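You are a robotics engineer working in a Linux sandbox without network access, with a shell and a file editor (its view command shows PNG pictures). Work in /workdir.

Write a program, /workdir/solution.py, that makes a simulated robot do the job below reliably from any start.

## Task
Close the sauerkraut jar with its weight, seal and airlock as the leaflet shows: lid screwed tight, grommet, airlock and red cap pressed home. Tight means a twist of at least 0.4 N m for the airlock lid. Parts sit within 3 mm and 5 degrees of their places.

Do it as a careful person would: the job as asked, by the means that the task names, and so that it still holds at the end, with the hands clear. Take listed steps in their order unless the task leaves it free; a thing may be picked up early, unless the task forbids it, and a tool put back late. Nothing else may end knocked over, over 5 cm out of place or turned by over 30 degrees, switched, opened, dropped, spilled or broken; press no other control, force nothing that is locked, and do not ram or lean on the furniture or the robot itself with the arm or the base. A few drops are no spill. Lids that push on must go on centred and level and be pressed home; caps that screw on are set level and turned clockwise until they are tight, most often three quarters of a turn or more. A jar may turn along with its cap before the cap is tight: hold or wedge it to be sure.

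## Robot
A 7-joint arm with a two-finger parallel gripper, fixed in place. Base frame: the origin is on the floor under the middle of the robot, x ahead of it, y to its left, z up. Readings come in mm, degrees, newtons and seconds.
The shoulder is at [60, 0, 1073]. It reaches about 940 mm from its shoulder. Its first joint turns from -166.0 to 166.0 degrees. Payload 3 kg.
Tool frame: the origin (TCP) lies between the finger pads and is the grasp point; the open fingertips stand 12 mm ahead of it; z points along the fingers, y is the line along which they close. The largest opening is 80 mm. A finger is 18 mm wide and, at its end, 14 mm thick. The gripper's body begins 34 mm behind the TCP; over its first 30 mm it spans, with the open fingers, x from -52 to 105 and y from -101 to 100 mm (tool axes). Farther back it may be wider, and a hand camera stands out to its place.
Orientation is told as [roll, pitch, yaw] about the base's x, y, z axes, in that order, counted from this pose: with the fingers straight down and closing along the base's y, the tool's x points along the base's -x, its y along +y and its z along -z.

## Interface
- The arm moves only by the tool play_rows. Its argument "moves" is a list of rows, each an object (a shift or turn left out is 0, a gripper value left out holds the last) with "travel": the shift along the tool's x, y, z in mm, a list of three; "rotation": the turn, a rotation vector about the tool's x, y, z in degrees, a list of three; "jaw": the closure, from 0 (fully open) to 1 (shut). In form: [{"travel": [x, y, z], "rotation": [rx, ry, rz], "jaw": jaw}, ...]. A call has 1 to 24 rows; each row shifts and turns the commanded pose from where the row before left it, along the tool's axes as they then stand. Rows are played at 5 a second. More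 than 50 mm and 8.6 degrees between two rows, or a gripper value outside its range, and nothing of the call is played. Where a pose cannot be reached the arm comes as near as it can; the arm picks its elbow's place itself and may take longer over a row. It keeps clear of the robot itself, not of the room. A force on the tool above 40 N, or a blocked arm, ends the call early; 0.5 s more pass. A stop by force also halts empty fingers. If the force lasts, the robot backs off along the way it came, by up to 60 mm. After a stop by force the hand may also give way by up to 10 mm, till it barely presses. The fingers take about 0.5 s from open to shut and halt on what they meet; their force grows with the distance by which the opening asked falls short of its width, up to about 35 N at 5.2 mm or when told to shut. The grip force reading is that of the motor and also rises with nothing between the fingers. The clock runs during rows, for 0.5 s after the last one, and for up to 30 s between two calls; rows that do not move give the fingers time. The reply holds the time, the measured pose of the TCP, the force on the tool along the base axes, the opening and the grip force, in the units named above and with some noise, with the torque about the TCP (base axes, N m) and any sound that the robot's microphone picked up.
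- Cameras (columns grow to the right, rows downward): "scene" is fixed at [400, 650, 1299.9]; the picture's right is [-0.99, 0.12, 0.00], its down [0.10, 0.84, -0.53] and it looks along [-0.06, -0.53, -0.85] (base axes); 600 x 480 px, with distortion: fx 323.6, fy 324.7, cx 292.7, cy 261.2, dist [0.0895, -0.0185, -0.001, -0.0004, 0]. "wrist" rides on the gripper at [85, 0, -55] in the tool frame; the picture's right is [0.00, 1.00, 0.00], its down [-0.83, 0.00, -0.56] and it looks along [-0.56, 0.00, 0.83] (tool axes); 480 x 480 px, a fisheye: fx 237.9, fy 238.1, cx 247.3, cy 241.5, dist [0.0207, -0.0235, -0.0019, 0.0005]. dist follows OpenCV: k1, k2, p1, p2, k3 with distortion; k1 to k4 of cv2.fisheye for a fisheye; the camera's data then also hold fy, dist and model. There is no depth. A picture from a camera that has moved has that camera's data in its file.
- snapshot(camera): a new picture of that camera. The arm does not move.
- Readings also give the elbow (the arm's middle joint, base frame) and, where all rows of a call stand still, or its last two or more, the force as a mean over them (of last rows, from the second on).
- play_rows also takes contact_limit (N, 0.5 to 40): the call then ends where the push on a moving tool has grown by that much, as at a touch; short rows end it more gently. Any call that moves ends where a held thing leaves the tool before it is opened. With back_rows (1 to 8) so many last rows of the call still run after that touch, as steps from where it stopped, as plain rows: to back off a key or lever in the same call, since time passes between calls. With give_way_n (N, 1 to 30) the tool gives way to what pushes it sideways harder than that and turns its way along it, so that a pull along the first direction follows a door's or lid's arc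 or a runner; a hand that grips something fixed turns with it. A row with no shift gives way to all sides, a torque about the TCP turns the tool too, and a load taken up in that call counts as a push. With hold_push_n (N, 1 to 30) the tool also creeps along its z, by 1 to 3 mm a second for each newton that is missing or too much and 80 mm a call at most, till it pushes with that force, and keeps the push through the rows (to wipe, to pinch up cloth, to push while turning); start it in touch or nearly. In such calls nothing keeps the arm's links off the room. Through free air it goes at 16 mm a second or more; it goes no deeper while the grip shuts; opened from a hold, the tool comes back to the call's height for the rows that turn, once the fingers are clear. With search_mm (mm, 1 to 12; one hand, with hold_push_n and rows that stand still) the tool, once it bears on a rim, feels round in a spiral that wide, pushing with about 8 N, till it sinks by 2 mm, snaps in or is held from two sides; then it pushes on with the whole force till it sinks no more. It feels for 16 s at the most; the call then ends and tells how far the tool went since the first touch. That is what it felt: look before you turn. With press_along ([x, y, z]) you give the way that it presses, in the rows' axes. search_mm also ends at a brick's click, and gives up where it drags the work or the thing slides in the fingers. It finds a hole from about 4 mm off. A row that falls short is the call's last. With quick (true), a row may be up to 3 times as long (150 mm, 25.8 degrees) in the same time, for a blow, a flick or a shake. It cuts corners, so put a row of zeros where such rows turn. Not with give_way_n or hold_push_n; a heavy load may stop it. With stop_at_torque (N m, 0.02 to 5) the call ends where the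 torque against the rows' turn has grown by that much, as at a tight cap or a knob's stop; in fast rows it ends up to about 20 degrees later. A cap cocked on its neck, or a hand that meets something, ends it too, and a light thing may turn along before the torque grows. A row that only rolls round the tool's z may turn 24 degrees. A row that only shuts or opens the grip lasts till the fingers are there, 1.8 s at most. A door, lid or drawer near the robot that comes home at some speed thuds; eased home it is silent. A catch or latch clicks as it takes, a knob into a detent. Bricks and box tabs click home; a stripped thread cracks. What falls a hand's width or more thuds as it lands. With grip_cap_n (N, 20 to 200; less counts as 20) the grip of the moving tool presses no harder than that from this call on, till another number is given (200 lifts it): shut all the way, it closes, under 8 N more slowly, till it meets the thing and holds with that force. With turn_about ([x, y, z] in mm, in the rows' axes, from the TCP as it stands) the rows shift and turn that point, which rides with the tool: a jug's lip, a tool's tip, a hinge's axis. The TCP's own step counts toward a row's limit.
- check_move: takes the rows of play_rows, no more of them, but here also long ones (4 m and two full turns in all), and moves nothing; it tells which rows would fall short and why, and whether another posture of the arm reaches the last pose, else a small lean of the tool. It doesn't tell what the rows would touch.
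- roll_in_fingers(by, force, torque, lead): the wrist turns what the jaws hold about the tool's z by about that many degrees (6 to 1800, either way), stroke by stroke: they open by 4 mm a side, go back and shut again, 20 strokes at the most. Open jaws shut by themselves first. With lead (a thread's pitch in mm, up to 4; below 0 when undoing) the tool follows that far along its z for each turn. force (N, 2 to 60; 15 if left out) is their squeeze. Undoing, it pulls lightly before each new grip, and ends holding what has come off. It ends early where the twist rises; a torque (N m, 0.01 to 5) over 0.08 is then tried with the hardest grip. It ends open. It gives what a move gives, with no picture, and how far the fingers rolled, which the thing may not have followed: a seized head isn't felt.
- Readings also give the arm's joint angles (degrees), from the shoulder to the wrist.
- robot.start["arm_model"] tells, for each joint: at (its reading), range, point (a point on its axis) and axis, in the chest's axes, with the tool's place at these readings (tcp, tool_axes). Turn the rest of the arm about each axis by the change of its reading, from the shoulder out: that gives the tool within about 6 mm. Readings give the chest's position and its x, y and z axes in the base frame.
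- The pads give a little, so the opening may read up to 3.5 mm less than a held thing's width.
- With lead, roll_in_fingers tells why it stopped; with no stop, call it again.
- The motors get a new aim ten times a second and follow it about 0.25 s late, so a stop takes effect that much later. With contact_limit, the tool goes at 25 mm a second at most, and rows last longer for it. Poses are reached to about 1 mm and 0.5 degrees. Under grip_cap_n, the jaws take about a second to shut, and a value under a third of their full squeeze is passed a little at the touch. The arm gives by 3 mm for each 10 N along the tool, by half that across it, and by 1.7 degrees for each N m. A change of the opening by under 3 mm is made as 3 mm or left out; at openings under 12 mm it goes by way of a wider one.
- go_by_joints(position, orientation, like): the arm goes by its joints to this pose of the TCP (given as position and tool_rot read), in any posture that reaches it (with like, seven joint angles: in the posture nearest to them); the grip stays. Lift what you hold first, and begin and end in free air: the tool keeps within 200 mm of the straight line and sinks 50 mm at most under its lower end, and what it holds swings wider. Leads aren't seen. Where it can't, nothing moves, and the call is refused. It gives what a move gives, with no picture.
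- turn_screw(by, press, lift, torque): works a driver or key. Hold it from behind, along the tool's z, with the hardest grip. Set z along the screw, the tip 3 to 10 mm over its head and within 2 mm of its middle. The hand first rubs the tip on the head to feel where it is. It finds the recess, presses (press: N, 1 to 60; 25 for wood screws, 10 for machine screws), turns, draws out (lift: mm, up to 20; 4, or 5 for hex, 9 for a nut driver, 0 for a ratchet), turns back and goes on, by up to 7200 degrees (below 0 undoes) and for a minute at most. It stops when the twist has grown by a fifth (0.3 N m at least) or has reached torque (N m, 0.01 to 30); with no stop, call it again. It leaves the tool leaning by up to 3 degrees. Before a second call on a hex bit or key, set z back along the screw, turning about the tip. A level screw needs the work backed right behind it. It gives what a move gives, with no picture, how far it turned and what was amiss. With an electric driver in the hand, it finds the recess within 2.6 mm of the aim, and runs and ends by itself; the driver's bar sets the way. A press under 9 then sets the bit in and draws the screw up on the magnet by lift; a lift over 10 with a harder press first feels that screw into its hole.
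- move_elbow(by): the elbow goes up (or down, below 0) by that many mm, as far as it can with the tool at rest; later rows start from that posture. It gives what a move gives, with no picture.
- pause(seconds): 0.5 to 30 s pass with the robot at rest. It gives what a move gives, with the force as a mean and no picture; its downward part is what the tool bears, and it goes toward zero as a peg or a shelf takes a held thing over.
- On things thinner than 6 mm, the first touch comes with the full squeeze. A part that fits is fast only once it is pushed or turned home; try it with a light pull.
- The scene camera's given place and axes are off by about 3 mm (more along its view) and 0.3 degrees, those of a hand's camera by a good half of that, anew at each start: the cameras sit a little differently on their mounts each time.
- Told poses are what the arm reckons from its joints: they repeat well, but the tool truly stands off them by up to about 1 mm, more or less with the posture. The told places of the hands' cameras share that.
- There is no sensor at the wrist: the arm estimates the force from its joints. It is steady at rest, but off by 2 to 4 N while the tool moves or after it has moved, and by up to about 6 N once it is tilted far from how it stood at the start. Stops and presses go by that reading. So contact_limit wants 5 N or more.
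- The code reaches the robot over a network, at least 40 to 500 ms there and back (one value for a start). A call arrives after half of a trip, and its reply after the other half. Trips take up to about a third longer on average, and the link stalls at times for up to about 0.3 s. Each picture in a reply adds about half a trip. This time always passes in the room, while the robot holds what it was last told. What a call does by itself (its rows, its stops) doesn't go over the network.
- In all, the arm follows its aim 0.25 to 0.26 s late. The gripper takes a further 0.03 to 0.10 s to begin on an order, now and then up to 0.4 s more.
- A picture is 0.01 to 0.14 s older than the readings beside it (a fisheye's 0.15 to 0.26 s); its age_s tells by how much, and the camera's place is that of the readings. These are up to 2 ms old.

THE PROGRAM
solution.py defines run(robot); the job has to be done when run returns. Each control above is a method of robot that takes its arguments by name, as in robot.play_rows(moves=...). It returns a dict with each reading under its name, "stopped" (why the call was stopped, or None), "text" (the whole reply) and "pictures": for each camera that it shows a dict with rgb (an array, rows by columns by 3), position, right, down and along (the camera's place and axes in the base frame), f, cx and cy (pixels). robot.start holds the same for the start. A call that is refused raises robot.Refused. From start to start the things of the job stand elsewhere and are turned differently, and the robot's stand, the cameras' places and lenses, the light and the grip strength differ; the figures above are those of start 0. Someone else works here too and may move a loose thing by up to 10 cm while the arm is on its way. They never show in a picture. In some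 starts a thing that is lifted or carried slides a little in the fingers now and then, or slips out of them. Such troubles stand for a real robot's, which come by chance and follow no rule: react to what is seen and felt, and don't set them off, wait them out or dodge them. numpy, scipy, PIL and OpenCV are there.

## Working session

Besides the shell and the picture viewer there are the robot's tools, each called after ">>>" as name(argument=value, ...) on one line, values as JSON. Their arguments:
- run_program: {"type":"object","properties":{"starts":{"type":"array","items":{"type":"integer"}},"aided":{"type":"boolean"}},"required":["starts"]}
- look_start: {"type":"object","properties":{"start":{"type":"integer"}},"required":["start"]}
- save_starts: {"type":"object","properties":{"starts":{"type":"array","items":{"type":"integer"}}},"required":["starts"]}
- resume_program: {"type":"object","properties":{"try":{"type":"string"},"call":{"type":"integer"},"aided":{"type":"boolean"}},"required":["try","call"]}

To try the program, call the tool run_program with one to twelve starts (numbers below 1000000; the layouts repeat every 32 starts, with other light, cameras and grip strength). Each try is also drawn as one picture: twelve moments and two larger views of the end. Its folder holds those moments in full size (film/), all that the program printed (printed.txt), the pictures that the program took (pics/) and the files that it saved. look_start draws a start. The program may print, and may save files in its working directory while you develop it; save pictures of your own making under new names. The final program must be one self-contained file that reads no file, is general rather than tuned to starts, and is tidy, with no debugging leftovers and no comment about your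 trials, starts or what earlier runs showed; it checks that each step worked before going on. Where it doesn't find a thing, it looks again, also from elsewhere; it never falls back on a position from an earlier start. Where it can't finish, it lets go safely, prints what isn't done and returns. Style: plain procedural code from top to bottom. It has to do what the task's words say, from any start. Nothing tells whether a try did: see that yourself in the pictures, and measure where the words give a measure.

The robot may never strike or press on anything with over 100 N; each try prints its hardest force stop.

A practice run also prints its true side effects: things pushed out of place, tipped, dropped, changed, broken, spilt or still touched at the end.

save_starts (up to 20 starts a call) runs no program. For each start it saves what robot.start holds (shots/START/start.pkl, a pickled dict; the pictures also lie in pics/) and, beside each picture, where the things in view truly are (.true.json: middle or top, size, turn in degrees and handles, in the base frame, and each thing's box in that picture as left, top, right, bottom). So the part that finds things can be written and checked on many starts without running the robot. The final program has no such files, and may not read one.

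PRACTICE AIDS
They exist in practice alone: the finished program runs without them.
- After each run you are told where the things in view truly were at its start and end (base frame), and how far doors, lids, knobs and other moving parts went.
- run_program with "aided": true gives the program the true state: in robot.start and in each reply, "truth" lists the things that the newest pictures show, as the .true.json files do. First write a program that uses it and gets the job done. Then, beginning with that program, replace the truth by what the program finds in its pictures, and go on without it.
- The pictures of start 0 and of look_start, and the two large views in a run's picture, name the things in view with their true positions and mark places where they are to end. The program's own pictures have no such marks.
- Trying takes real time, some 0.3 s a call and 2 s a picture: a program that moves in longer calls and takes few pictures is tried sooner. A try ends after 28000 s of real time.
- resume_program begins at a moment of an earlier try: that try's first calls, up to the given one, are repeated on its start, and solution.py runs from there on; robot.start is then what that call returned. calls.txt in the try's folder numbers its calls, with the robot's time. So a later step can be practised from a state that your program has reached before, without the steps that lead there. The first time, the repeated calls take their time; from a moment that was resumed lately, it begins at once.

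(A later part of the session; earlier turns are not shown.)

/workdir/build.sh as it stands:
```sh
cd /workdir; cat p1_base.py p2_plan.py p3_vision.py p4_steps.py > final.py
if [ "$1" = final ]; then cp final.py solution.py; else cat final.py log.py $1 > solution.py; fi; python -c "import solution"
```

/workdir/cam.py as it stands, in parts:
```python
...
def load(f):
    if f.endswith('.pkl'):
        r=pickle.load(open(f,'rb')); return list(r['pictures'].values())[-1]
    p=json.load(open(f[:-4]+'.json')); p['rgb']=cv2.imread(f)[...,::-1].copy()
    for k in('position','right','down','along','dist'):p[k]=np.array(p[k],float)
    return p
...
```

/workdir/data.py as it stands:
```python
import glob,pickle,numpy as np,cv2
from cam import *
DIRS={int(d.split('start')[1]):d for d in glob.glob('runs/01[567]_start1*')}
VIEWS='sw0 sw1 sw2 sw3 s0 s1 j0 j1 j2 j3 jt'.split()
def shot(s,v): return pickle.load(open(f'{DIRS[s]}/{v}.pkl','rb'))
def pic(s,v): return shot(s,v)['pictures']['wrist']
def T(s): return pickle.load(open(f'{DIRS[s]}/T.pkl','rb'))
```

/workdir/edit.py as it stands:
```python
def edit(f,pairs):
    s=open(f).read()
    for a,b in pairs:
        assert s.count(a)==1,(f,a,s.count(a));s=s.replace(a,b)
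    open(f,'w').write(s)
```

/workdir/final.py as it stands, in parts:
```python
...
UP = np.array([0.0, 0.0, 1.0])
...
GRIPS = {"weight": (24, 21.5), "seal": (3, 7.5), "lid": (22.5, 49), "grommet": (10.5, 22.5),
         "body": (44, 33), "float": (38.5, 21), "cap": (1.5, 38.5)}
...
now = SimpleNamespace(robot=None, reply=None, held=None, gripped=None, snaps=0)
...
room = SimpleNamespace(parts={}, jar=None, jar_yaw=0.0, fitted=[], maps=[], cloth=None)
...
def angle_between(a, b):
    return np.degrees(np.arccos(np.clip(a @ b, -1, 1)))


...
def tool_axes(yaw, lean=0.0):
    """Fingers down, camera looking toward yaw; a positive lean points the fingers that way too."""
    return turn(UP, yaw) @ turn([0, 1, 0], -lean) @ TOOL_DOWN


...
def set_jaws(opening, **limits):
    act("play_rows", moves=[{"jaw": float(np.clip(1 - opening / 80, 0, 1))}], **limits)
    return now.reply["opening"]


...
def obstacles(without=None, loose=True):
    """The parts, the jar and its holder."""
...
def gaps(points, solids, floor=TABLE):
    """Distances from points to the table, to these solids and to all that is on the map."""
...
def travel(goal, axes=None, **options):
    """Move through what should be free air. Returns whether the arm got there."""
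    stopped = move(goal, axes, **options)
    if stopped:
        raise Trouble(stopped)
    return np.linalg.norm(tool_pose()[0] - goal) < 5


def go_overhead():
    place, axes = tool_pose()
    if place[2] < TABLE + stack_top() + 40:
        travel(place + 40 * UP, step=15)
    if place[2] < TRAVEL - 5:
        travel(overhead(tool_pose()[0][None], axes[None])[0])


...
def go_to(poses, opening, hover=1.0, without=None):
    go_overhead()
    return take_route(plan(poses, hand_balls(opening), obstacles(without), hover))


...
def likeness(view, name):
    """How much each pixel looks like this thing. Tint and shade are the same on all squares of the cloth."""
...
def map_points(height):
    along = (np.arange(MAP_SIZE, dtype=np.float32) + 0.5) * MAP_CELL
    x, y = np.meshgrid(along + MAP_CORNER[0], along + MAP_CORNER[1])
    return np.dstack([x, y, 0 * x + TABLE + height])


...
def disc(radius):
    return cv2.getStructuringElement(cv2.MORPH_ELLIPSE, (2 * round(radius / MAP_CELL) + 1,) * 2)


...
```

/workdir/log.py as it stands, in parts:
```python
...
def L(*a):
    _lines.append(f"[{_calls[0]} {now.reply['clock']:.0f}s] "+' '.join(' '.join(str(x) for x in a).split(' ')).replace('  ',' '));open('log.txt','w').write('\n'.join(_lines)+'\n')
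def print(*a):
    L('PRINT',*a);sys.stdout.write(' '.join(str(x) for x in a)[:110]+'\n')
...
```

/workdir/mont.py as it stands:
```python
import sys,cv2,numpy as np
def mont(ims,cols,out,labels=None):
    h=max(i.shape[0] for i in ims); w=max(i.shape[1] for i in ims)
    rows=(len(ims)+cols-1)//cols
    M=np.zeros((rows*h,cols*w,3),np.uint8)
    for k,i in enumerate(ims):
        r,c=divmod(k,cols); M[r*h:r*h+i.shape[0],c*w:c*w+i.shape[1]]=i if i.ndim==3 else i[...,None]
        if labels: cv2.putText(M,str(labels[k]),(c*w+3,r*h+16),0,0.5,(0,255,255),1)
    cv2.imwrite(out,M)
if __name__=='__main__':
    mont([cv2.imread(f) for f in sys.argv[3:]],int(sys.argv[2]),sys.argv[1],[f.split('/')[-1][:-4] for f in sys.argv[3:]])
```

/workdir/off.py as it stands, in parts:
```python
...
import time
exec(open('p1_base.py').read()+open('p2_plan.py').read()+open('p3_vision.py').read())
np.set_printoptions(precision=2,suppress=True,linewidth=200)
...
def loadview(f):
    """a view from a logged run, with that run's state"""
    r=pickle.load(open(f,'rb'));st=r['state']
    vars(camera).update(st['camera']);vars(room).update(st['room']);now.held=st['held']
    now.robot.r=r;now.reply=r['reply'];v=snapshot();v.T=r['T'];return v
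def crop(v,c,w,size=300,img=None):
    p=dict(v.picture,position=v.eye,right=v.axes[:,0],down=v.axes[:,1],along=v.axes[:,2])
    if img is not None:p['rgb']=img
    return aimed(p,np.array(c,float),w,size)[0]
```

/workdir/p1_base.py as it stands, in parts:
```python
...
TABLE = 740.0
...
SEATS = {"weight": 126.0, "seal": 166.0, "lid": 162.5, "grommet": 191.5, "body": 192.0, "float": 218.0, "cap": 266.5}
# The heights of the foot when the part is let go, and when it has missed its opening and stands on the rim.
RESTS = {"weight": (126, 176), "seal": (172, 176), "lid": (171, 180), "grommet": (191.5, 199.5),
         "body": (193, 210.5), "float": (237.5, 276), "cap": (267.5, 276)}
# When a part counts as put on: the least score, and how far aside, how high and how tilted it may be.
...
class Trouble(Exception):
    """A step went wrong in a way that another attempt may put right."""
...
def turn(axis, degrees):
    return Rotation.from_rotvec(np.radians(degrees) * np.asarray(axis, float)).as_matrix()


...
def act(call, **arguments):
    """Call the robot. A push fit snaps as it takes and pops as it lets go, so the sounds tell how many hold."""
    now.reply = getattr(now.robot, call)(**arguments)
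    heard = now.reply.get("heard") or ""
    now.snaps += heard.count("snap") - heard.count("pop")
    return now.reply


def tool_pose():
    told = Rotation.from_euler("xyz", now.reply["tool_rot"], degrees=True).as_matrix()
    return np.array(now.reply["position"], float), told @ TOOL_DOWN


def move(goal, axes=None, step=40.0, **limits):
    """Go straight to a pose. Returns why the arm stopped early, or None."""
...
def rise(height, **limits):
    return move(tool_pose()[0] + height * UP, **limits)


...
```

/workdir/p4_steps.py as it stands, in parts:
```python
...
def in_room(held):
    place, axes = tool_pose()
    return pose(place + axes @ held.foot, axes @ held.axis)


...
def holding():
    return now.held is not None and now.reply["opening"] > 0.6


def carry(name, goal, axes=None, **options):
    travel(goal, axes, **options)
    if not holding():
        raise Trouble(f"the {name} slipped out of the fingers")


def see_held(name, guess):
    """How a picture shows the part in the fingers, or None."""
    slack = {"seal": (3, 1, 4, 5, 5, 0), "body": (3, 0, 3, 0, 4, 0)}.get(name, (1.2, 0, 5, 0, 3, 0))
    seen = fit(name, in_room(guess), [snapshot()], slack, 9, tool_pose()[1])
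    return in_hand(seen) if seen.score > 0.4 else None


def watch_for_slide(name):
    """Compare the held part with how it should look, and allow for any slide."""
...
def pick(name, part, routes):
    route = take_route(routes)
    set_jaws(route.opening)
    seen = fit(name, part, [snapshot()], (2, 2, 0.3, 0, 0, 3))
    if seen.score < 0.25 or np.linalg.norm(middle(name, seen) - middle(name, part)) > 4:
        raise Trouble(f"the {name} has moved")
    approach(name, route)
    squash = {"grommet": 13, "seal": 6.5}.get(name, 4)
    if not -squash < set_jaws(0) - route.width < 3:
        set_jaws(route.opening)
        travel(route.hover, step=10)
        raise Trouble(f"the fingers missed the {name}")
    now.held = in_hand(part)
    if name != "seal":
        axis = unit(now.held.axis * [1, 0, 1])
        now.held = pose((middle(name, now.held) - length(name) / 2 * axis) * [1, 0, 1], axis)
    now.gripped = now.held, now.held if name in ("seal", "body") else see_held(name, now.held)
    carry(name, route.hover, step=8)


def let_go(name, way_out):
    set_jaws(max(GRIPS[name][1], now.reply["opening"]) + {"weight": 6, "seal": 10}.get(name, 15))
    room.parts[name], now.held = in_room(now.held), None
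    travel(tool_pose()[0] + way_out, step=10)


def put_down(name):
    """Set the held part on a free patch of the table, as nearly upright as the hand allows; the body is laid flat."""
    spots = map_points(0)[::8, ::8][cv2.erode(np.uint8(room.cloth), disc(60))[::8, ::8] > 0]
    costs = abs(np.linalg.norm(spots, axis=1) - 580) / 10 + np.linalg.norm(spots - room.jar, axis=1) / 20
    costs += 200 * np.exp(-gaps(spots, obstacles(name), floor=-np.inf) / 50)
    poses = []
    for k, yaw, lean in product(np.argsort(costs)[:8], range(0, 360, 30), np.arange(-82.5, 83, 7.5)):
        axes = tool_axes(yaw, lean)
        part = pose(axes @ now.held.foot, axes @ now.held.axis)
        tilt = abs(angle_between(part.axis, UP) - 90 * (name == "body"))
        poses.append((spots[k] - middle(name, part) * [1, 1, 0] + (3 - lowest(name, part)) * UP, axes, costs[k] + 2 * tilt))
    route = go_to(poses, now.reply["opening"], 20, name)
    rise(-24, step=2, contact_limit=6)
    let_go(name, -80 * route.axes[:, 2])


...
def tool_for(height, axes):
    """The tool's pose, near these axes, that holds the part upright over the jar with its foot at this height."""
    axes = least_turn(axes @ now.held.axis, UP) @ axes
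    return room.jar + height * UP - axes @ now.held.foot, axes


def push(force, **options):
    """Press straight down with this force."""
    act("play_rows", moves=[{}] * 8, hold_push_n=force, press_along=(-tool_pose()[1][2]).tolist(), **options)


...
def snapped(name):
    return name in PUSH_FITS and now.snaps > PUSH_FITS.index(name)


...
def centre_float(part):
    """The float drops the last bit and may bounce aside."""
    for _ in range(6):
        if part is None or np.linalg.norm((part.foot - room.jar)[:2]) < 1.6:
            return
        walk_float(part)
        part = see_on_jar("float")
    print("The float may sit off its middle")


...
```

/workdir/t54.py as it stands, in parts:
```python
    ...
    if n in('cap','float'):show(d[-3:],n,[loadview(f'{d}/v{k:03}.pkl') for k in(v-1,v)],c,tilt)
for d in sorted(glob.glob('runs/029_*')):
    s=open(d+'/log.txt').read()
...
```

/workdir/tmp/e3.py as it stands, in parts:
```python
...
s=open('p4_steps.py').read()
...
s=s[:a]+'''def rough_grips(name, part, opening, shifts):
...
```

```bash
cd /workdir && cat > t57.py <<'EOF'
from off import *
ims=[]
for k in(52,53,56,57,58,60,61,62,63,64,65,66):
    v=loadview(f'runs/038_start188/v{k:03}.pkl');r=now.robot.r
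    print(k,'jar est',room.jar[:2],{t['name'].split()[-1]:t['centre'] for t in r['truth'] if t['name'].split()[-1] in('float','jar','body')})
    if k in(56,57,63,66):ims.append(crop(v,[595,100,1008],70,400))
cv2.imwrite('tmp/m.png',np.hstack(ims))
EOF
python t57.py; grep "see_on_jar" runs/038_start188/log.txt | cut -c1-140
```

```text
52 jar est [595.61  99.27] {'float': [457.0, 376.0, 765.0], 'body': [595.0, 100.0, 974.0], 'jar': [595.0, 100.0, 832.0]}
53 jar est [595.61  99.27] {'float': [457.0, 376.0, 765.0], 'body': [595.0, 100.0, 974.0], 'jar': [595.0, 100.0, 832.0]}
56 jar est [595.61  99.27] {'float': [595.0, 98.0, 983.0], 'body': [595.0, 100.0, 974.0], 'jar': [595.0, 100.0, 832.0]}
57 jar est [595.61  99.27] {'float': [595.0, 98.0, 983.0], 'body': [595.0, 100.0, 974.0], 'jar': [595.0, 100.0, 832.0]}
58 jar est [595.61  99.27] {'float': [595.0, 98.0, 983.0], 'body': [595.0, 100.0, 974.0], 'jar': [595.0, 100.0, 832.0]}
60 jar est [595.61  99.27] {'float': [595.0, 98.0, 983.0], 'body': [595.0, 100.0, 974.0], 'jar': [595.0, 100.0, 832.0]}
61 jar est [595.61  99.27] {'float': [595.0, 98.0, 983.0], 'body': [595.0, 100.0, 974.0], 'jar': [595.0, 100.0, 832.0]}
62 jar est [595.61  99.27] {'float': [595.0, 98.0, 983.0], 'body': [595.0, 100.0, 974.0], 'jar': [595.0, 100.0, 832.0]}
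63 jar est [595.61  99.27] {'float': [595.0, 98.0, 983.0], 'body': [595.0, 100.0, 974.0], 'jar': [595.0, 100.0, 832.0]}
64 jar est [595.61  99.27] {'float': [595.0, 98.0, 983.0], 'body': [595.0, 100.0, 974.0], 'jar': [595.0, 100.0, 832.0]}
65 jar est [595.61  99.27] {'float': [592.0, 98.0, 983.0], 'body': [595.0, 100.0, 974.0], 'jar': [595.0, 100.0, 832.0]}
66 jar est [595.61  99.27] {'float': [592.0, 98.0, 983.0], 'body': [595.0, 100.0, 974.0], 'jar': [595.0, 100.0, 832.0]}
[93 149s]  fit see_on_jar weight v18 score 0.77 moved [-0.1 0.1 0.6] 0.3deg err [ 0.6 -0.5 0.6] tilt 0.3/0
[93 149s]  fit see_on_jar weight v18 score 0.77 moved [0. 0. 0.] 0.1deg err [ 0.6 -0.5 0.6] tilt 0.4/0
[138 221s]  fit see_on_jar seal v24 score 0.89 moved [ 0.2 1. -0. ] 0.2deg err [ 1. -0.6 0.5] tilt 0.2/0
[138 221s]  fit see_on_jar seal v24 score 0.89 moved [ 0. 0. -0.] 0.0deg err [ 1. -0.6 0.5] tilt 0.3/0
[138 221s]  fit see_on_jar seal v24 score 0.89 moved [ 0.2 1. -0. ] 0.0deg err [ 1. -0.6 0.5] tilt 0.0/0
[185 294s]  fit see_on_jar lid v31 score 0.80 moved [ 0.5 -2.4 8.9] 4.9deg err [ 0.2 -0.4 -1.2] tilt 4.9/0
[185 294s]  fit see_on_jar lid v31 score 0.81 moved [ 0. -0.2 0.1] 0.5deg err [ 0.2 -0.4 -1.1] tilt 5.5/0
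[185 294s]  fit see_on_jar lid v31 score 0.73 moved [ 0.2 -0.5 8.6] 0.0deg err [ 0.2 -0.1 -1.4] tilt 0.0/0
[238 371s]  fit see_on_jar lid v33 score 0.78 moved [-0.3 -2.9 0. ] 6.8deg err [ 0.7 -0.8 -0.1] tilt 6.8/0
[238 371s]  fit see_on_jar lid v33 score 0.79 moved [ 0.2 -0.3 0.1] 0.9deg err [ 0.7 -0.9 -0. ] tilt 7.6/0
[286 450s]  fit see_on_jar grommet v40 score 0.83 moved [-0.1 -0.7 1.7] 1.4deg err [ 0.9 -0.7 0.7] tilt 1.4/0
[286 450s]  fit see_on_jar grommet v40 score 0.83 moved [ 0.1 -0.  0. ] 0.3deg err [ 0.9 -0.7 0.8] tilt 1.7/0
[286 450s]  fit see_on_jar grommet v40 score 0.83 moved [-0.4 -0.6 1.8] 0.0deg err [ 0.8 -0.7 0.8] tilt 0.0/0
[310 487s]  fit see_on_jar grommet v42 score 0.81 moved [0.3 0.7 0.8] 3.1deg err [ 0.8 -0.4 0.8] tilt 3.1/0
[310 487s]  fit see_on_jar grommet v42 score 0.81 moved [ 0.1 0.1 -0. ] 0.5deg err [ 0.8 -0.4 0.7] tilt 3.6/0
[310 487s]  fit see_on_jar grommet v42 score 0.79 moved [-0.2 0.1 0.9] 0.0deg err [ 0.6 -0.6 0.9] tilt 0.0/0
[355 560s]  fit see_on_jar body v48 score 0.68 moved [-0.1 -0.2 1.9] 0.2deg err [ 0.6 -0.8 0.9] tilt 0.2/0
[355 560s]  fit see_on_jar body v48 score 0.68 moved [-0. 0. 0.] 0.0deg err [ 0.6 -0.8 0.9] tilt 0.2/0
[355 560s]  fit see_on_jar body v48 score 0.68 moved [ 0.1 -0.1 1.9] 0.0deg err [ 0.6 -0.8 0.9] tilt 0.0/0
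[376 592s]  fit see_on_jar body v50 score 0.70 moved [-0.3 0.2 1. ] 0.4deg err [ 0.6 -0.7 1. ] tilt 0.4/0
[376 592s]  fit see_on_jar body v50 score 0.69 moved [-0. -0. 0.] 0.0deg err [ 0.6 -0.7 1. ] tilt 0.4/0
[376 592s]  fit see_on_jar body v50 score 0.70 moved [-0. 0. 1.] 0.0deg err [ 0.6 -0.7 1. ] tilt 0.0/0
[424 663s]  fit see_on_jar float's top v57 score 0.83 moved [-0.3 -1.6 -0.1] 0.0deg 
[424 663s]  fit see_on_jar float's top v57 score 0.83 moved [ 0. -0. 0.] 0.0deg 
[472 741s]  fit see_on_jar cap v64 score 0.80 moved [-0.1 0.1 1.1] 3.8deg err [ 0.1 -0.4 0. ] tilt 3.8/0
[472 741s]  fit see_on_jar cap v64 score 0.80 moved [ 0.1 -0.  0. ] 0.8deg err [ 0.1 -0.5 0.1] tilt 4.6/0
[493 775s]  fit see_on_jar cap v66 score 0.77 moved [-0.4 0. -0.5] 3.5deg err [ 0.1 -0.3 -0.6] tilt 3.5/0
[493 775s]  fit see_on_jar cap v66 score 0.76 moved [-0. -0.2 0. ] 1.0deg err [ 0.1 -0.4 -0.5] tilt 4.5/0
```

View /workdir/tmp/m.png

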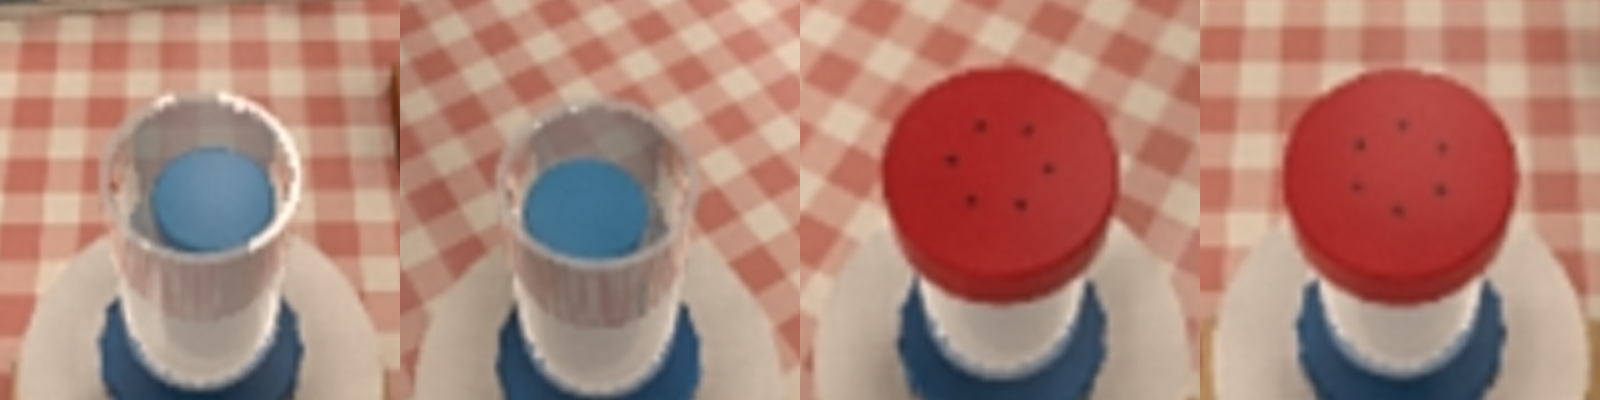

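```bash
cd /workdir && cat > t60.py <<'EOF'
import re,glob,numpy as np,sys,pickle
for d in sorted(sum([glob.glob(f'runs/{p}_*') for p in sys.argv[1:]],[])):
    try:s=open(d+'/log.txt').read()
    except:continue
    if 'assemble cap' not in s:continue
    a=s[s.index('assemble cap'):];v0=int(re.findall(r"float's top v(\d+)|see_on_jar float v(\d+)",s)[-1][0] or 0)
    vs=[v0]+sorted({int(x) for x in re.findall(r'see_on_jar cap v(\d+)',a)});o=[]
    for k in vs:
        T=pickle.load(open(f'{d}/v{k:03}.pkl','rb'))['T'];o.append((np.array(T['float']['centre'])-T['jar']['centre'])[:2].astype(int).tolist())
    pr=re.findall(r"F \[(.*?)\].*'hold_push_n': (\d+)\} ?(HEARD.*)?",a)
    print(d[5:8],d[-3:],o,[(f,int(n),h[6:].strip()) for f,n,h in pr if h])
EOF
python t60.py 027 028 029 038 | tr -s ' '
```

```text
027 134 [[0, 0], [0, 0], [0, 0]] [(' 0.6 -1.3 22.8', 24, 'snap')]
027 135 [[0, 0], [0, 0], [0, 0]] [('-1.2 1.4 24.3', 24, 'snap, pop'), ('-1.1 0. 29.7', 30, 'snap')]
027 142 [[0, 1], [0, 1], [0, 1]] [('-1.6 2.1 26.1', 24, 'snap')]
027 145 [[1, -2], [1, -2], [1, -2]] [(' 0.3 1. 17.8', 18, 'snap')]
027 157 [[0, 1], [0, 1], [0, 0]] [('-0.7 -0.1 22.7', 24, 'snap')]
027 160 [[0, 0], [0, 0], [0, 0]] [(' 1.5 -0.3 23.1', 24, 'snap')]
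028 161 [[0, -1], [0, -1], [-1, 0]] [(' 1.5 -1.3 25.9', 24, 'snap'), ('0.6 0.1 1.6', 2, 'pop')]
028 164 [[0, 0], [0, 0], [0, 0]] [('-2.3 1.2 19.1', 18, 'snap')]
028 165 [[0, -2], [0, -2], [0, -2]] [(' 1.3 0.3 24.8', 24, 'snap')]
028 168 [[1, 0], [1, 0], [1, 0]] [(' 0.9 -0.8 23.5', 24, 'snap')]
028 169 [[0, -1], [0, -1], [0, -1]] [(' 1.6 0.9 16.5', 18, 'snap')]
028 170 [[0, 0], [0, 0], [0, 0]] [(' 0.4 -0.4 23.5', 24, 'snap')]
029 171 [[-1, -4], [-1, -4], [-1, -4]] [(' 3.3 1.3 29.5', 30, 'snap, pop'), (' 1.3 -1.5 2.6', 2, 'snap')]
029 172 [[2, -1], [2, -1], [2, -1]] [('-2.1 -0.4 18. ', 18, 'snap')]
029 173 [[-1, 0], [-1, 0], [-1, 0]] [(' 0.4 -0.9 17.4', 18, 'snap')]
029 175 [[-3, -2], [-3, -2], [-3, -2]] [('-0.5 0. 28.8', 30, 'snap')]
029 176 [[-3, 0], [-3, 0], [-3, 0]] [('-1.5 -0.2 17.2', 18, 'snap')]
029 178 [[-3, -1], [-3, -1], [-3, -1]] [('-0.3 -0.3 18.9', 18, 'snap')]
029 179 [[0, -1], [0, -1], [0, -1]] [('-0.2 -0.9 28.7', 30, 'snap')]
029 180 [[1, 3], [0, 0], [0, 0]] [('-1.4 1. 17.3', 18, 'snap')]
029 181 [[0, 0], [0, 0], [0, 0]] [(' 1.3 -0.3 16.5', 18, 'snap')]
029 182 [[0, 0], [0, 0], [0, 0]] [('-1.6 -0.7 18.2', 18, 'snap')]
029 183 [[0, 1], [0, 1], [0, 1]] [(' 1.4 2.1 13.4', 12, 'snap')]
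029 184 [[2, -2], [2, -2], [2, -2]] [(' 0. 0.9 22.2', 24, 'snap')]
038 163 [[-1, 1], [-1, 1], [-1, 1]] [('-0.3 -0.2 16.9', 18, 'snap, pop'), (' 1.3 -0.3 24.5', 24, 'snap')]
038 185 [[0, 0], [0, 0], [0, 0]] [(' 1.5 2.3 30.6', 30, 'snap')]
038 186 [[0, 0], [0, 0], [0, 0]] [('-1.3 -1.4 23.1', 24, 'snap')]
038 187 [[1, 0], [1, 0], [1, 0]] [(' 0.3 -0.7 23.5', 24, 'snap, pop'), (' 2.1 -0.5 29.1', 30, 'snap')]
038 188 [[0, -2], [0, -2], [-3, -2]] [('-0.1 2.1 24.4', 24, 'snap')]
038 189 [[0, 0], [0, 0], [0, 0]] [(' 0.7 -0.6 16.7', 18, 'snap')]
038 190 [[0, 0], [0, 0], [0, 0]] [(' 0.4 0.4 25.2', 24, 'snap')]
038 191 [[-1, 0], [-1, 0], [-1, 0]] [(' 2.5 1.5 23.6', 24, 'snap')]
038 192 [[-1, 0], [-1, 0], [-1, 0]] [('-1.4 -1.7 24.7', 24, 'snap')]
038 194 [[0, 0], [0, 0], [0, 0]] [('-0.8 -1.1 19.2', 18, 'snap')]
038 198 [[0, -1], [-1, -2], [0, -2]] [('-1.1 -1.4 16. ', 18, 'snap, pop'), (' 0. -1. 22.7', 24, 'snap')]
```

```bash
cd /workdir && for d in runs/038_*; do echo ${d: -3} $(grep "float's top" $d/log.txt | awk 'NR%2==1' | sed 's/.*moved//; s/0.0deg//') ; done; grep -hE "PRINT Trouble|thud|>> (put_down|shove)" runs/038_start{194,198,192,189,163}/log.txt | cut -c1-170; awk '/>> assemble grommet/,/>> put_on grommet/' runs/038_start194/log.txt | cut -c1-170
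```

```text
163 [-0.5 0.4 0.3]
185 [ 0.1 -0.2 -0. ]
186 [-0.2 -0.4 -0.4]
187 [0.4 0.1 0.3]
188 [-0.3 -1.6 -0.1]
189 [-0.4 -0.2 -0.6]
190 [ 0. 0.5 -0.4]
191 [-0.8 -0.3 -0. ]
192 [-0.6 0.3 -0.4]
194 [-0.3 -0.1 -0.1]
198 [ 0.1 -0.2 -0.5]
206
[67 123s] PRINT Trouble with the weight: stopped in row 5: the held thing left the tool; the commanded pose is now the measured one
[273 505s] >> put_down grommet
[371 682s] PRINT Trouble with the body: the body has moved
[334 542s]  . [ 793.4 -189.2 1039.2] F [ 1.6 -1.4 -0.6] Tz -0.23 0.0 [ 204 -206 781] 90 HEARD thud STOP row 6: the held thing left the tool; the commanded pose is 
[334 542s] PRINT Trouble with the body: stopped in row 6: the held thing left the tool; the commanded pose is now the measured one
[490 799s] PRINT Trouble with the cap: stopped in row 6: the held thing left the tool; the commanded pose is now the measured one
[294 541s] >> put_down body
[314 560s] >> put_down body
[248 452s] >> assemble grommet
[250 454s]  plan 1.3s n=232 cost 21 gap 30 slant 15 joints False [ 39. 50.  6. 78.  9. 42. -53.]
[256 466s]  plan 0.9s n=213 cost 33 gap 19 slant 15 joints False [ 36.  49.  15.  83. -26.  37. -146.]
[260 474s]  found v39 grommet 0.78 [600. 581. 750.] err [-0.7 0.1 -0.3] tilt 58.0/57
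[262 480s]  plan 0.0s n=0
[262 480s]  plan 0.0s n=0
[262 480s]  plan 3.4s n=35 cost 97 gap 3 slant 28 joints False [ 34.  78.  19.  42.  11.  63. -113.]
[262 480s]  plan 3.1s n=36 cost 104 gap 3 slant 27 joints False [ 35.  80.  18.  38.  9.  66. -114.]
[262 480s] >> pick grommet
[268 498s]  fit pick grommet v40 score 0.78 moved [-0.3 0.  0. ] 1.1deg err [-1.  0.2 -0.3] tilt 58.0/57
[270 502s]  shut 12.2 43.7
[272 503s]  fit see_held grommet v41 score 0.34 moved [ 0.3 -0.4 1.1] 0.0deg err [-0.2 0.1 0.8] tilt 55.2/55
[273 505s] >> put_down grommet
[275 509s]  plan 1.6s n=170 cost 174 gap 20 slant 23 joints False [ 32.  26.  30. 144.  16.  25. -134.]
[278 519s]  . [202.6 390.8 762.6] F [-0.5 -0.3 1.5] Tz 0.05 12.0 [-283 -30 751] 61  STOP row 12: the force on the tool changed by as much as was ask
[278 519s] >> let_go grommet foot [-276.2 -30.   7.5] err [-1.3 -0.2 1.3] tilt 59.9/61 true [-283 -30 751]
[283 527s]  plan 1.3s n=219 cost 17 gap 141 slant 0 joints False [ 32.  3.  36. 153.  -4.  24. -167.]
[289 537s]  plan 1.2s n=183 cost 31 gap 44 slant 30 joints False [ 24.  8.  30. 149.  46.  37. -137.]
[293 545s]  found v43 grommet 0.84 [209. 393. 750.] err [ 0.3 -0.3 -0.5] tilt 58.0/57
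[295 550s]  plan 0.3s n=39 cost 31 gap 30 slant 20 joints False [-54. -33. 138. 150.  9.  6. -92.]
[295 550s] >> pick grommet
[300 558s]  fit pick grommet v44 score 0.84 moved [-0.5 -0. -0. ] 0.3deg err [-0.2 -0.3 -0.5] tilt 58.0/57
[302 562s]  shut 12.4 43.3
[304 563s]  fit see_held grommet v45 score 0.40 moved [-0.3 0.  0.3] 0.9deg err [-0.8 -0.5 0. ] tilt 57.1/57
[305 566s] >> put_on grommet
```

```bash
cd /workdir && cat > t61.py <<'EOF'
from off import *
import re,glob
ims=[]
for d in sorted(glob.glob('runs/038_*')+glob.glob('runs/029_*'))[:24]:
    s=open(d+'/log.txt').read()
    k=int(re.findall(r'see_held body v(\d+)',s)[-1]);v=loadview(f'{d}/v{k:03}.pkl')
    c=v.tool[0]+v.tool[1]@(now.held.foot+45*now.held.axis)
    im=crop(v,c,110,260);cv2.putText(im,f'{d[-3:]} {angle_between(now.held.axis,-UP):.0f}',(2,14),0,.5,(0,0,0));ims.append(im)
cv2.imwrite('tmp/m.png',np.vstack([np.hstack(ims[i:i+6]) for i in range(0,24,6)]))
EOF
python t61.py
```

```text
(no output)
```

View /workdir/tmp/m.png

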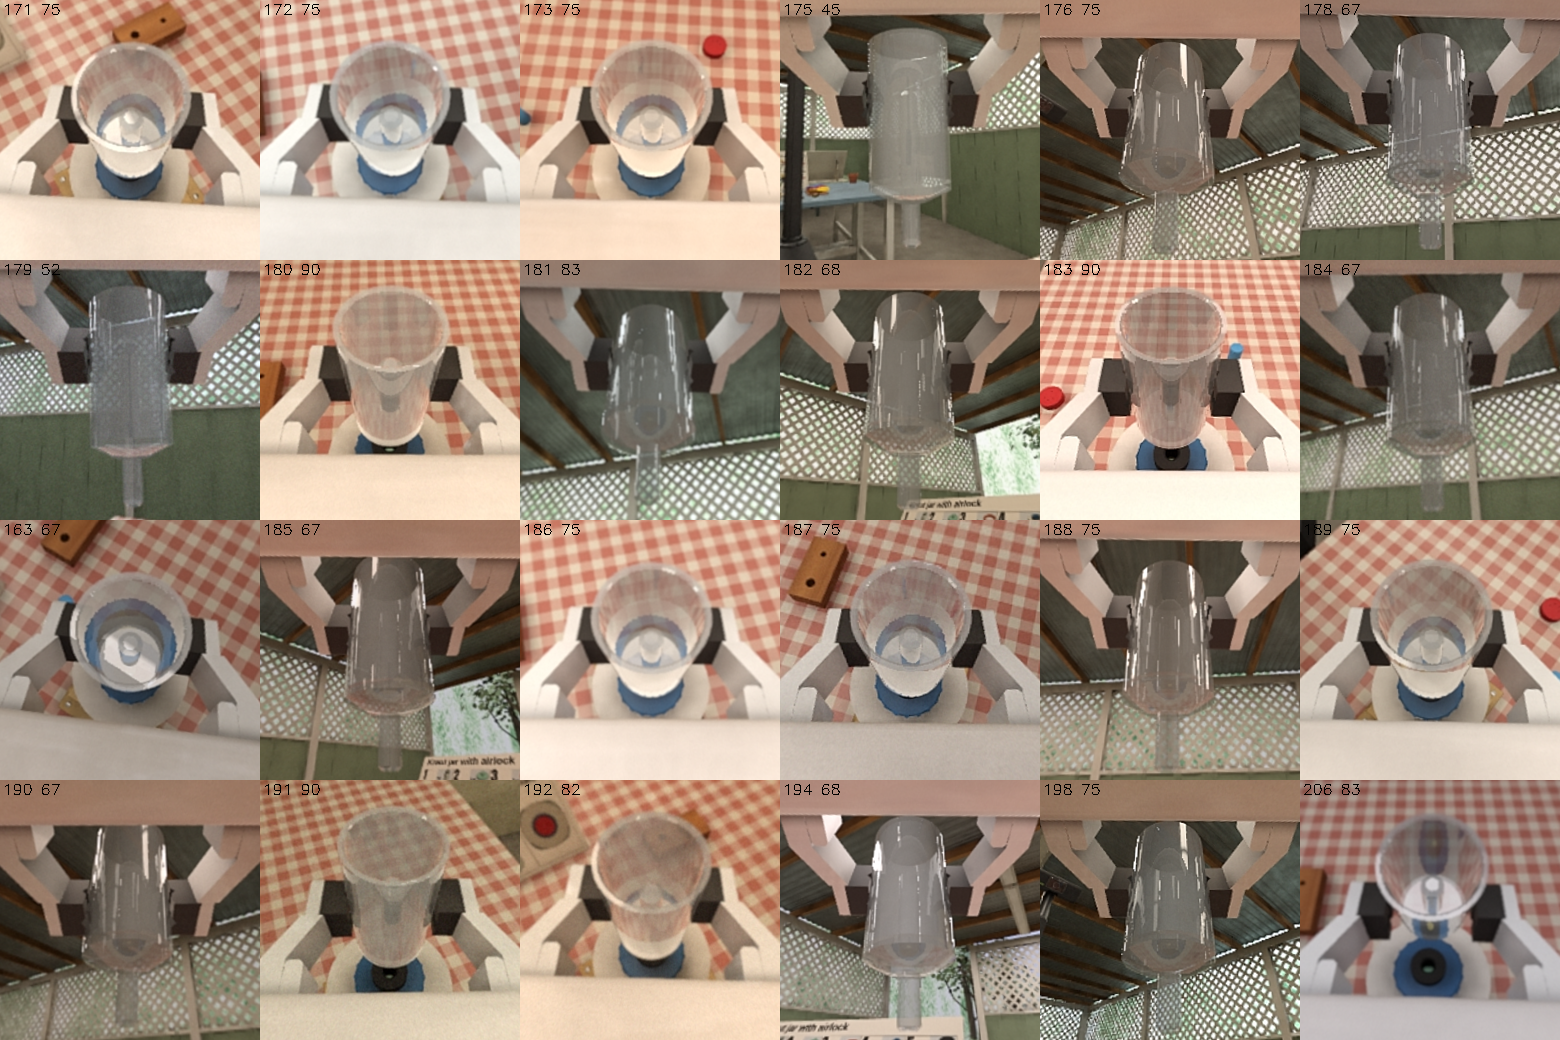

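```bash
cd /workdir && awk '/>> pick cap/,0' runs/038_start198/log.txt | grep -v " plan" | cut -c1-170 | head -14; grep -B3 -A6 "left the tool" runs/038_start194/log.txt | cut -c1-170|head -12; grep -h "left the tool" runs/0[23]*/log.txt | grep " \. " | sed 's/ F \[.*Tz//' | cut -c1-110; sed -n '/^def on_rim/,/^def snapped/p' p4_steps.py
```

```text
[479 780s] >> pick cap
[485 792s]  fit pick cap v63 score 0.85 moved [ 0.3 0.2 -0.1] 0.0deg err [ 0.3 0.4 -0.6] tilt 0.0/0
[487 796s]  shut 38.5 44.7
[489 797s]  fit see_held cap v64 score 0.32 moved [0.2 0.1 2.2] 0.1deg err [ 0.1 -0.4 0.8] tilt 0.2/0
[490 799s]  . [560. 346.5 797.7] F [-0.7 -1.7 0.5] Tz -0.2 0.0 [-35 246 746] 0  STOP row 6: the held thing left the tool; the commanded pose is 
[490 799s] PRINT Trouble with the cap: stopped in row 6: the held thing left the tool; the commanded pose is now the measured one
[490 799s] >> back_off cap
[504 822s]  found v66 cap 0.86 [560. 346. 746.] err [ 0.4 0.3 -0.4] tilt 0.0/0
[504 822s]  ends cap kept err [ 0.4 0.3 -0.4] tilt 0.0/0
[506 826s] >> pick cap
[512 838s]  fit pick cap v67 score 0.89 moved [-0.2 -0.2 -0.1] 0.0deg err [ 0.2 0.1 -0.4] tilt 0.0/0
[514 842s]  shut 38.2 45.4
[516 843s]  fit see_held cap v68 score 0.57 moved [-0.4 -0.  0. ] 0.4deg err [-1.1 -0.5 -1.3] tilt 0.4/0
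[517 845s] >> put_on cap
[62 116s]  fit pick weight v14 score 0.73 moved [ 0. -0.4 -0.1] 0.0deg err [ 0.1 -0.2 1.3] tilt 0.0/0
[64 120s]  shut 21.1 42.4
[66 122s]  fit see_held weight v15 score 0.53 moved [-0.6 -1. -2.1] 1.9deg err [-0.5 -0.2 -0.7] tilt 1.9/0
[67 123s]  . [233.9 489. 814.5] F [ 0.9 0. -0.2] Tz -0.14 0.0 [-257  68 758] 0  STOP row 5: the held thing left the tool; the commanded pose is 
[67 123s] PRINT Trouble with the weight: stopped in row 5: the held thing left the tool; the commanded pose is now the measured one
[67 123s] >> back_off weight
[71 129s]  plan 1.4s n=218 cost 14 gap 114 slant 0 joints False [ 44.  16.  25. 134. -13.  32. -161.]
[77 138s]  plan 1.4s n=212 cost 26 gap 114 slant 0 joints False [ 37. 17. 33. 133. -17. 33. -8.]
[81 147s]  found v17 weight 0.69 [234. 489. 759.] err [0.3 0.2 1.3] tilt 0.0/0
[83 154s]  plan 1.8s n=231 cost 2 gap 66 slant 0 joints False [ 48.  30.  20. 131. -25.  23. -107.]
[83 154s] >> pick weight
[68 112s]  . [488.1 362.7 818.6] 0.03 0.0 [-109 163 758] 0  STOP row 6: the held thing left the tool; the comm
[68 126s]  . [711.6 411.2 812.4] -0.22 0.0 [ 16 262 758] 0  STOP row 5: the held thing left the tool; the comm
[144 272s]  . [ 558.4 305.1 1098.9] -0.18 0.0 [-53 413 785] 78 HEARD thud, thud STOP row 3: the held thing lef
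[298 494s]  . [ 484.5 108.5 1101. ] -0.12 0.0 [-124 150 758] 0 HEARD thud STOP row 5: the held thing left the 
[322 532s]  . [470.4 450.6 808. ] -0.26 0.0 [-124 150 758] 0  STOP row 5: the held thing left the tool; the co
[67 123s]  . [233.9 489. 814.5] -0.14 0.0 [-257  68 758] 0  STOP row 5: the held thing left the tool; the comm
[334 542s]  . [ 793.4 -189.2 1039.2] -0.23 0.0 [ 204 -206 781] 90 HEARD thud STOP row 6: the held thing left t
[490 799s]  . [560. 346.5 797.7] -0.2 0.0 [-35 246 746] 0  STOP row 6: the held thing left the tool; the comma
def on_rim(name):
    """Whether the held part has stopped on the rim of its opening. The seal enters too little to tell."""
    return name != "seal" and not snapped(name) and in_room(now.held).foot[2] - TABLE > np.mean(RESTS[name])


def put_on(name):
    """Bring the held part over the jar, lower it into its opening and let go."""
    rest, rim = RESTS[name]
    go_overhead()
    upright = tool_for(0, tool_pose()[1])[1]
    poses = [(*tool_for(rest + 3, turn(UP, yaw) @ upright), 0) for yaw in range(0, 360, 15)]
    go_to(poses, now.reply["opening"], rim + 25 - rest, name)
    watch_for_slide(name)
    for height in (rim + 14, rim + 9):
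        carry(name, *tool_for(height, tool_pose()[1]), step=10)
    act("pause", seconds=0.5)
    move(*tool_for(rest - 6, tool_pose()[1]), step=2, contact_limit=6)
    if holding() and on_rim(name):
        push(28 if name == "grommet" else 8, search_mm=5)
        if name != "grommet":
            rise(min(0, TABLE + rest - 6 - in_room(now.held).foot[2]), step=2, contact_limit=6)
    if not holding():
        raise Trouble(f"the {name} slipped out of the fingers")
    if on_rim(name):
        raise Trouble(f"the {name} did not go in")
    let_go(name, 30 * UP)


def snapped(name):
```

```bash
cd /workdir && cat > tmp/e4.py <<'EOF'
import sys; sys.path.insert(0,'/workdir')
from edit import edit
edit('p1_base.py',[
('''# The heights of the foot when the part is let go, and when it has missed its opening and stands on the rim.
RESTS = {"weight": (126, 176), "seal": (172, 176), "lid": (171, 180), "grommet": (191.5, 199.5),
         "body": (193, 210.5), "float": (237.5, 276), "cap": (267.5, 276)}''',
'''# The height of the foot when the part is let go, how far off that may be, and the height of its opening's rim.
RESTS = {"weight": (126, 25, 176), "seal": (172, 8, 176), "lid": (171.5, 4, 180), "grommet": (191.5, 4, 199.5),
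         "body": (193.7, 3.7, 210.5), "float": (237.5, 15, 276), "cap": (267, 4.5, 276)}''')])
s=open('p4_steps.py').read()
a=s.index('def on_rim');b=s.index('def snapped')
s=s[:a]+'''def held_height():
    return in_room(now.held).foot[2] - TABLE


def put_on(name):
    """Bring the held part over the jar, lower it into its opening and let go."""
    rest, slack, rim = RESTS[name]
    go_overhead()
    upright = tool_for(0, tool_pose()[1])[1]
    poses = [(*tool_for(rest + 3, turn(UP, yaw) @ upright), 0) for yaw in range(0, 360, 15)]
    go_to(poses, now.reply["opening"], rim + 25 - rest, name)
    watch_for_slide(name)
    for height in (rim + 14, rim + 9):
        carry(name, *tool_for(height, tool_pose()[1]), step=10)
    act("pause", seconds=0.5)
    move(*tool_for(rest - 6, tool_pose()[1]), step=2, contact_limit=6)
    if holding() and held_height() > rest + slack:
        push(28 if name == "grommet" else 8, search_mm=5)
        if name != "grommet":
            rise(min(0, rest - 6 - held_height()), step=2, contact_limit=6)
    if not holding():
        raise Trouble(f"the {name} slipped out of the fingers")
    if abs(held_height() - rest) > slack and not snapped(name):
        raise Trouble(f"the {name} did not go in")
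    let_go(name, 30 * UP)


'''+s[b:]
open('p4_steps.py','w').write(s)
edit('p4_steps.py',[
('''abs(np.linalg.norm(spots, axis=1) - 580) / 10''','''abs(np.linalg.norm(spots[:, :2], axis=1) - 620) / 8'''),
('''now.reply["opening"], 20, name)
    rise(-24, step=2, contact_limit=6)''','''now.reply["opening"], 35, name)
    rise(-39, step=2, contact_limit=6)'''),
('''    """How a picture shows the part in the fingers, or None."""
    slack = {"seal": (3, 1, 4, 5, 5, 0), "body": (3, 0, 3, 0, 4, 0)}.get(name, (1.2, 0, 5, 0, 3, 0))
''','''    """How a picture shows the part in the fingers, or None. The body is too clear to show there."""
    if name == "body":
        return None
    slack = (3, 1, 4, 5, 5, 0) if name == "seal" else (1.2, 0, 5, 0, 3, 0)
'''),
('''now.held if name in ("seal", "body") else''','''now.held if name == "seal" else'''),
('''[:2]) < 1.6:''','''[:2]) < 1.3:'''),
])
EOF
python tmp/e4.py; sh build.sh; cat > t57.py <<'EOF'
from off import *
ims=[];lk=[]
for d,n,k,c,tilt,yaw in pickle.load(open('tmp/drops.pkl','rb')):
    if n=='lid' and tilt>5:
        v=loadview(f'{d}/v{k:03}.pkl');ims.append(crop(v,c,160,380))
        lk.append(crop(v,c,160,380,np.dstack([np.uint8(255*likeness(v,x)) for x in('cloth','body','lid')])))
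cv2.imwrite('tmp/m.png',np.vstack([np.hstack(ims),np.hstack(lk)]))
EOF
python t57.py
```

```text
(no output)
```

View /workdir/tmp/m.png

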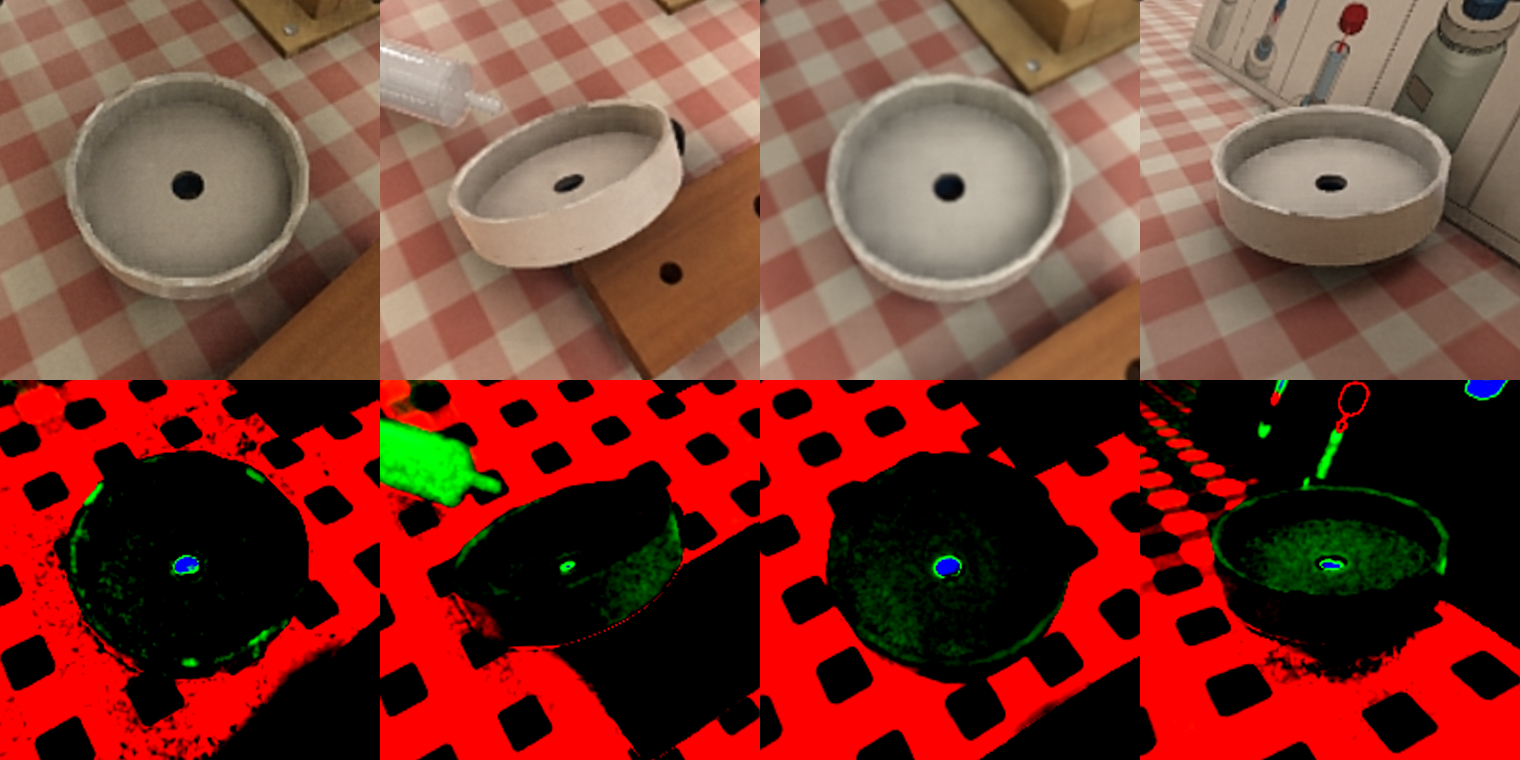

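```bash
cd /workdir && cat > ex5.py <<'EOF'

_dropped=set();_put_on=put_on
def put_on(name):
    rng=np.random.default_rng(int(abs(room.jar[1]*100))+len(name))
    if name in _dropped or name=='lid' or (name in('weight','body') and rng.random()<.5):return _put_on(name)
    _dropped.add(name);go_overhead()
    p,a=tool_pose();goal=p+(room.jar-p)*[1,1,0]*rng.uniform(0,.3)
    if name in('seal','cap','weight'):
        spots=map_points(0)[::8,::8][cv2.erode(np.uint8(room.cloth),disc(100))[::8,::8]>0]
        c=abs(np.linalg.norm(spots[:,:2],axis=1)-620)/8+200*np.exp(-gaps(spots,obstacles(name),floor=-np.inf)/80)
        go_to([(spots[k]+(130 if name=='seal' else 110)*UP,tool_axes(y,l),c[k]+abs(abs(l)-115)) for k in np.argsort(c)[:20] for y in range(0,360,20) for l in(-115,-105,-95,95,105,115)],40,1,name)
        set_jaws(GRIPS[name][1]+8);travel(tool_pose()[0]-60*tool_pose()[1][:,2])
    else:
        travel(goal);set_jaws(GRIPS[name][1]+4)
    act('pause',seconds=2);set_jaws(0);L('DROPPED',name)
    raise Trouble('forced drop')
EOF
sh build.sh ex5.py
```

```text
(no output)
```

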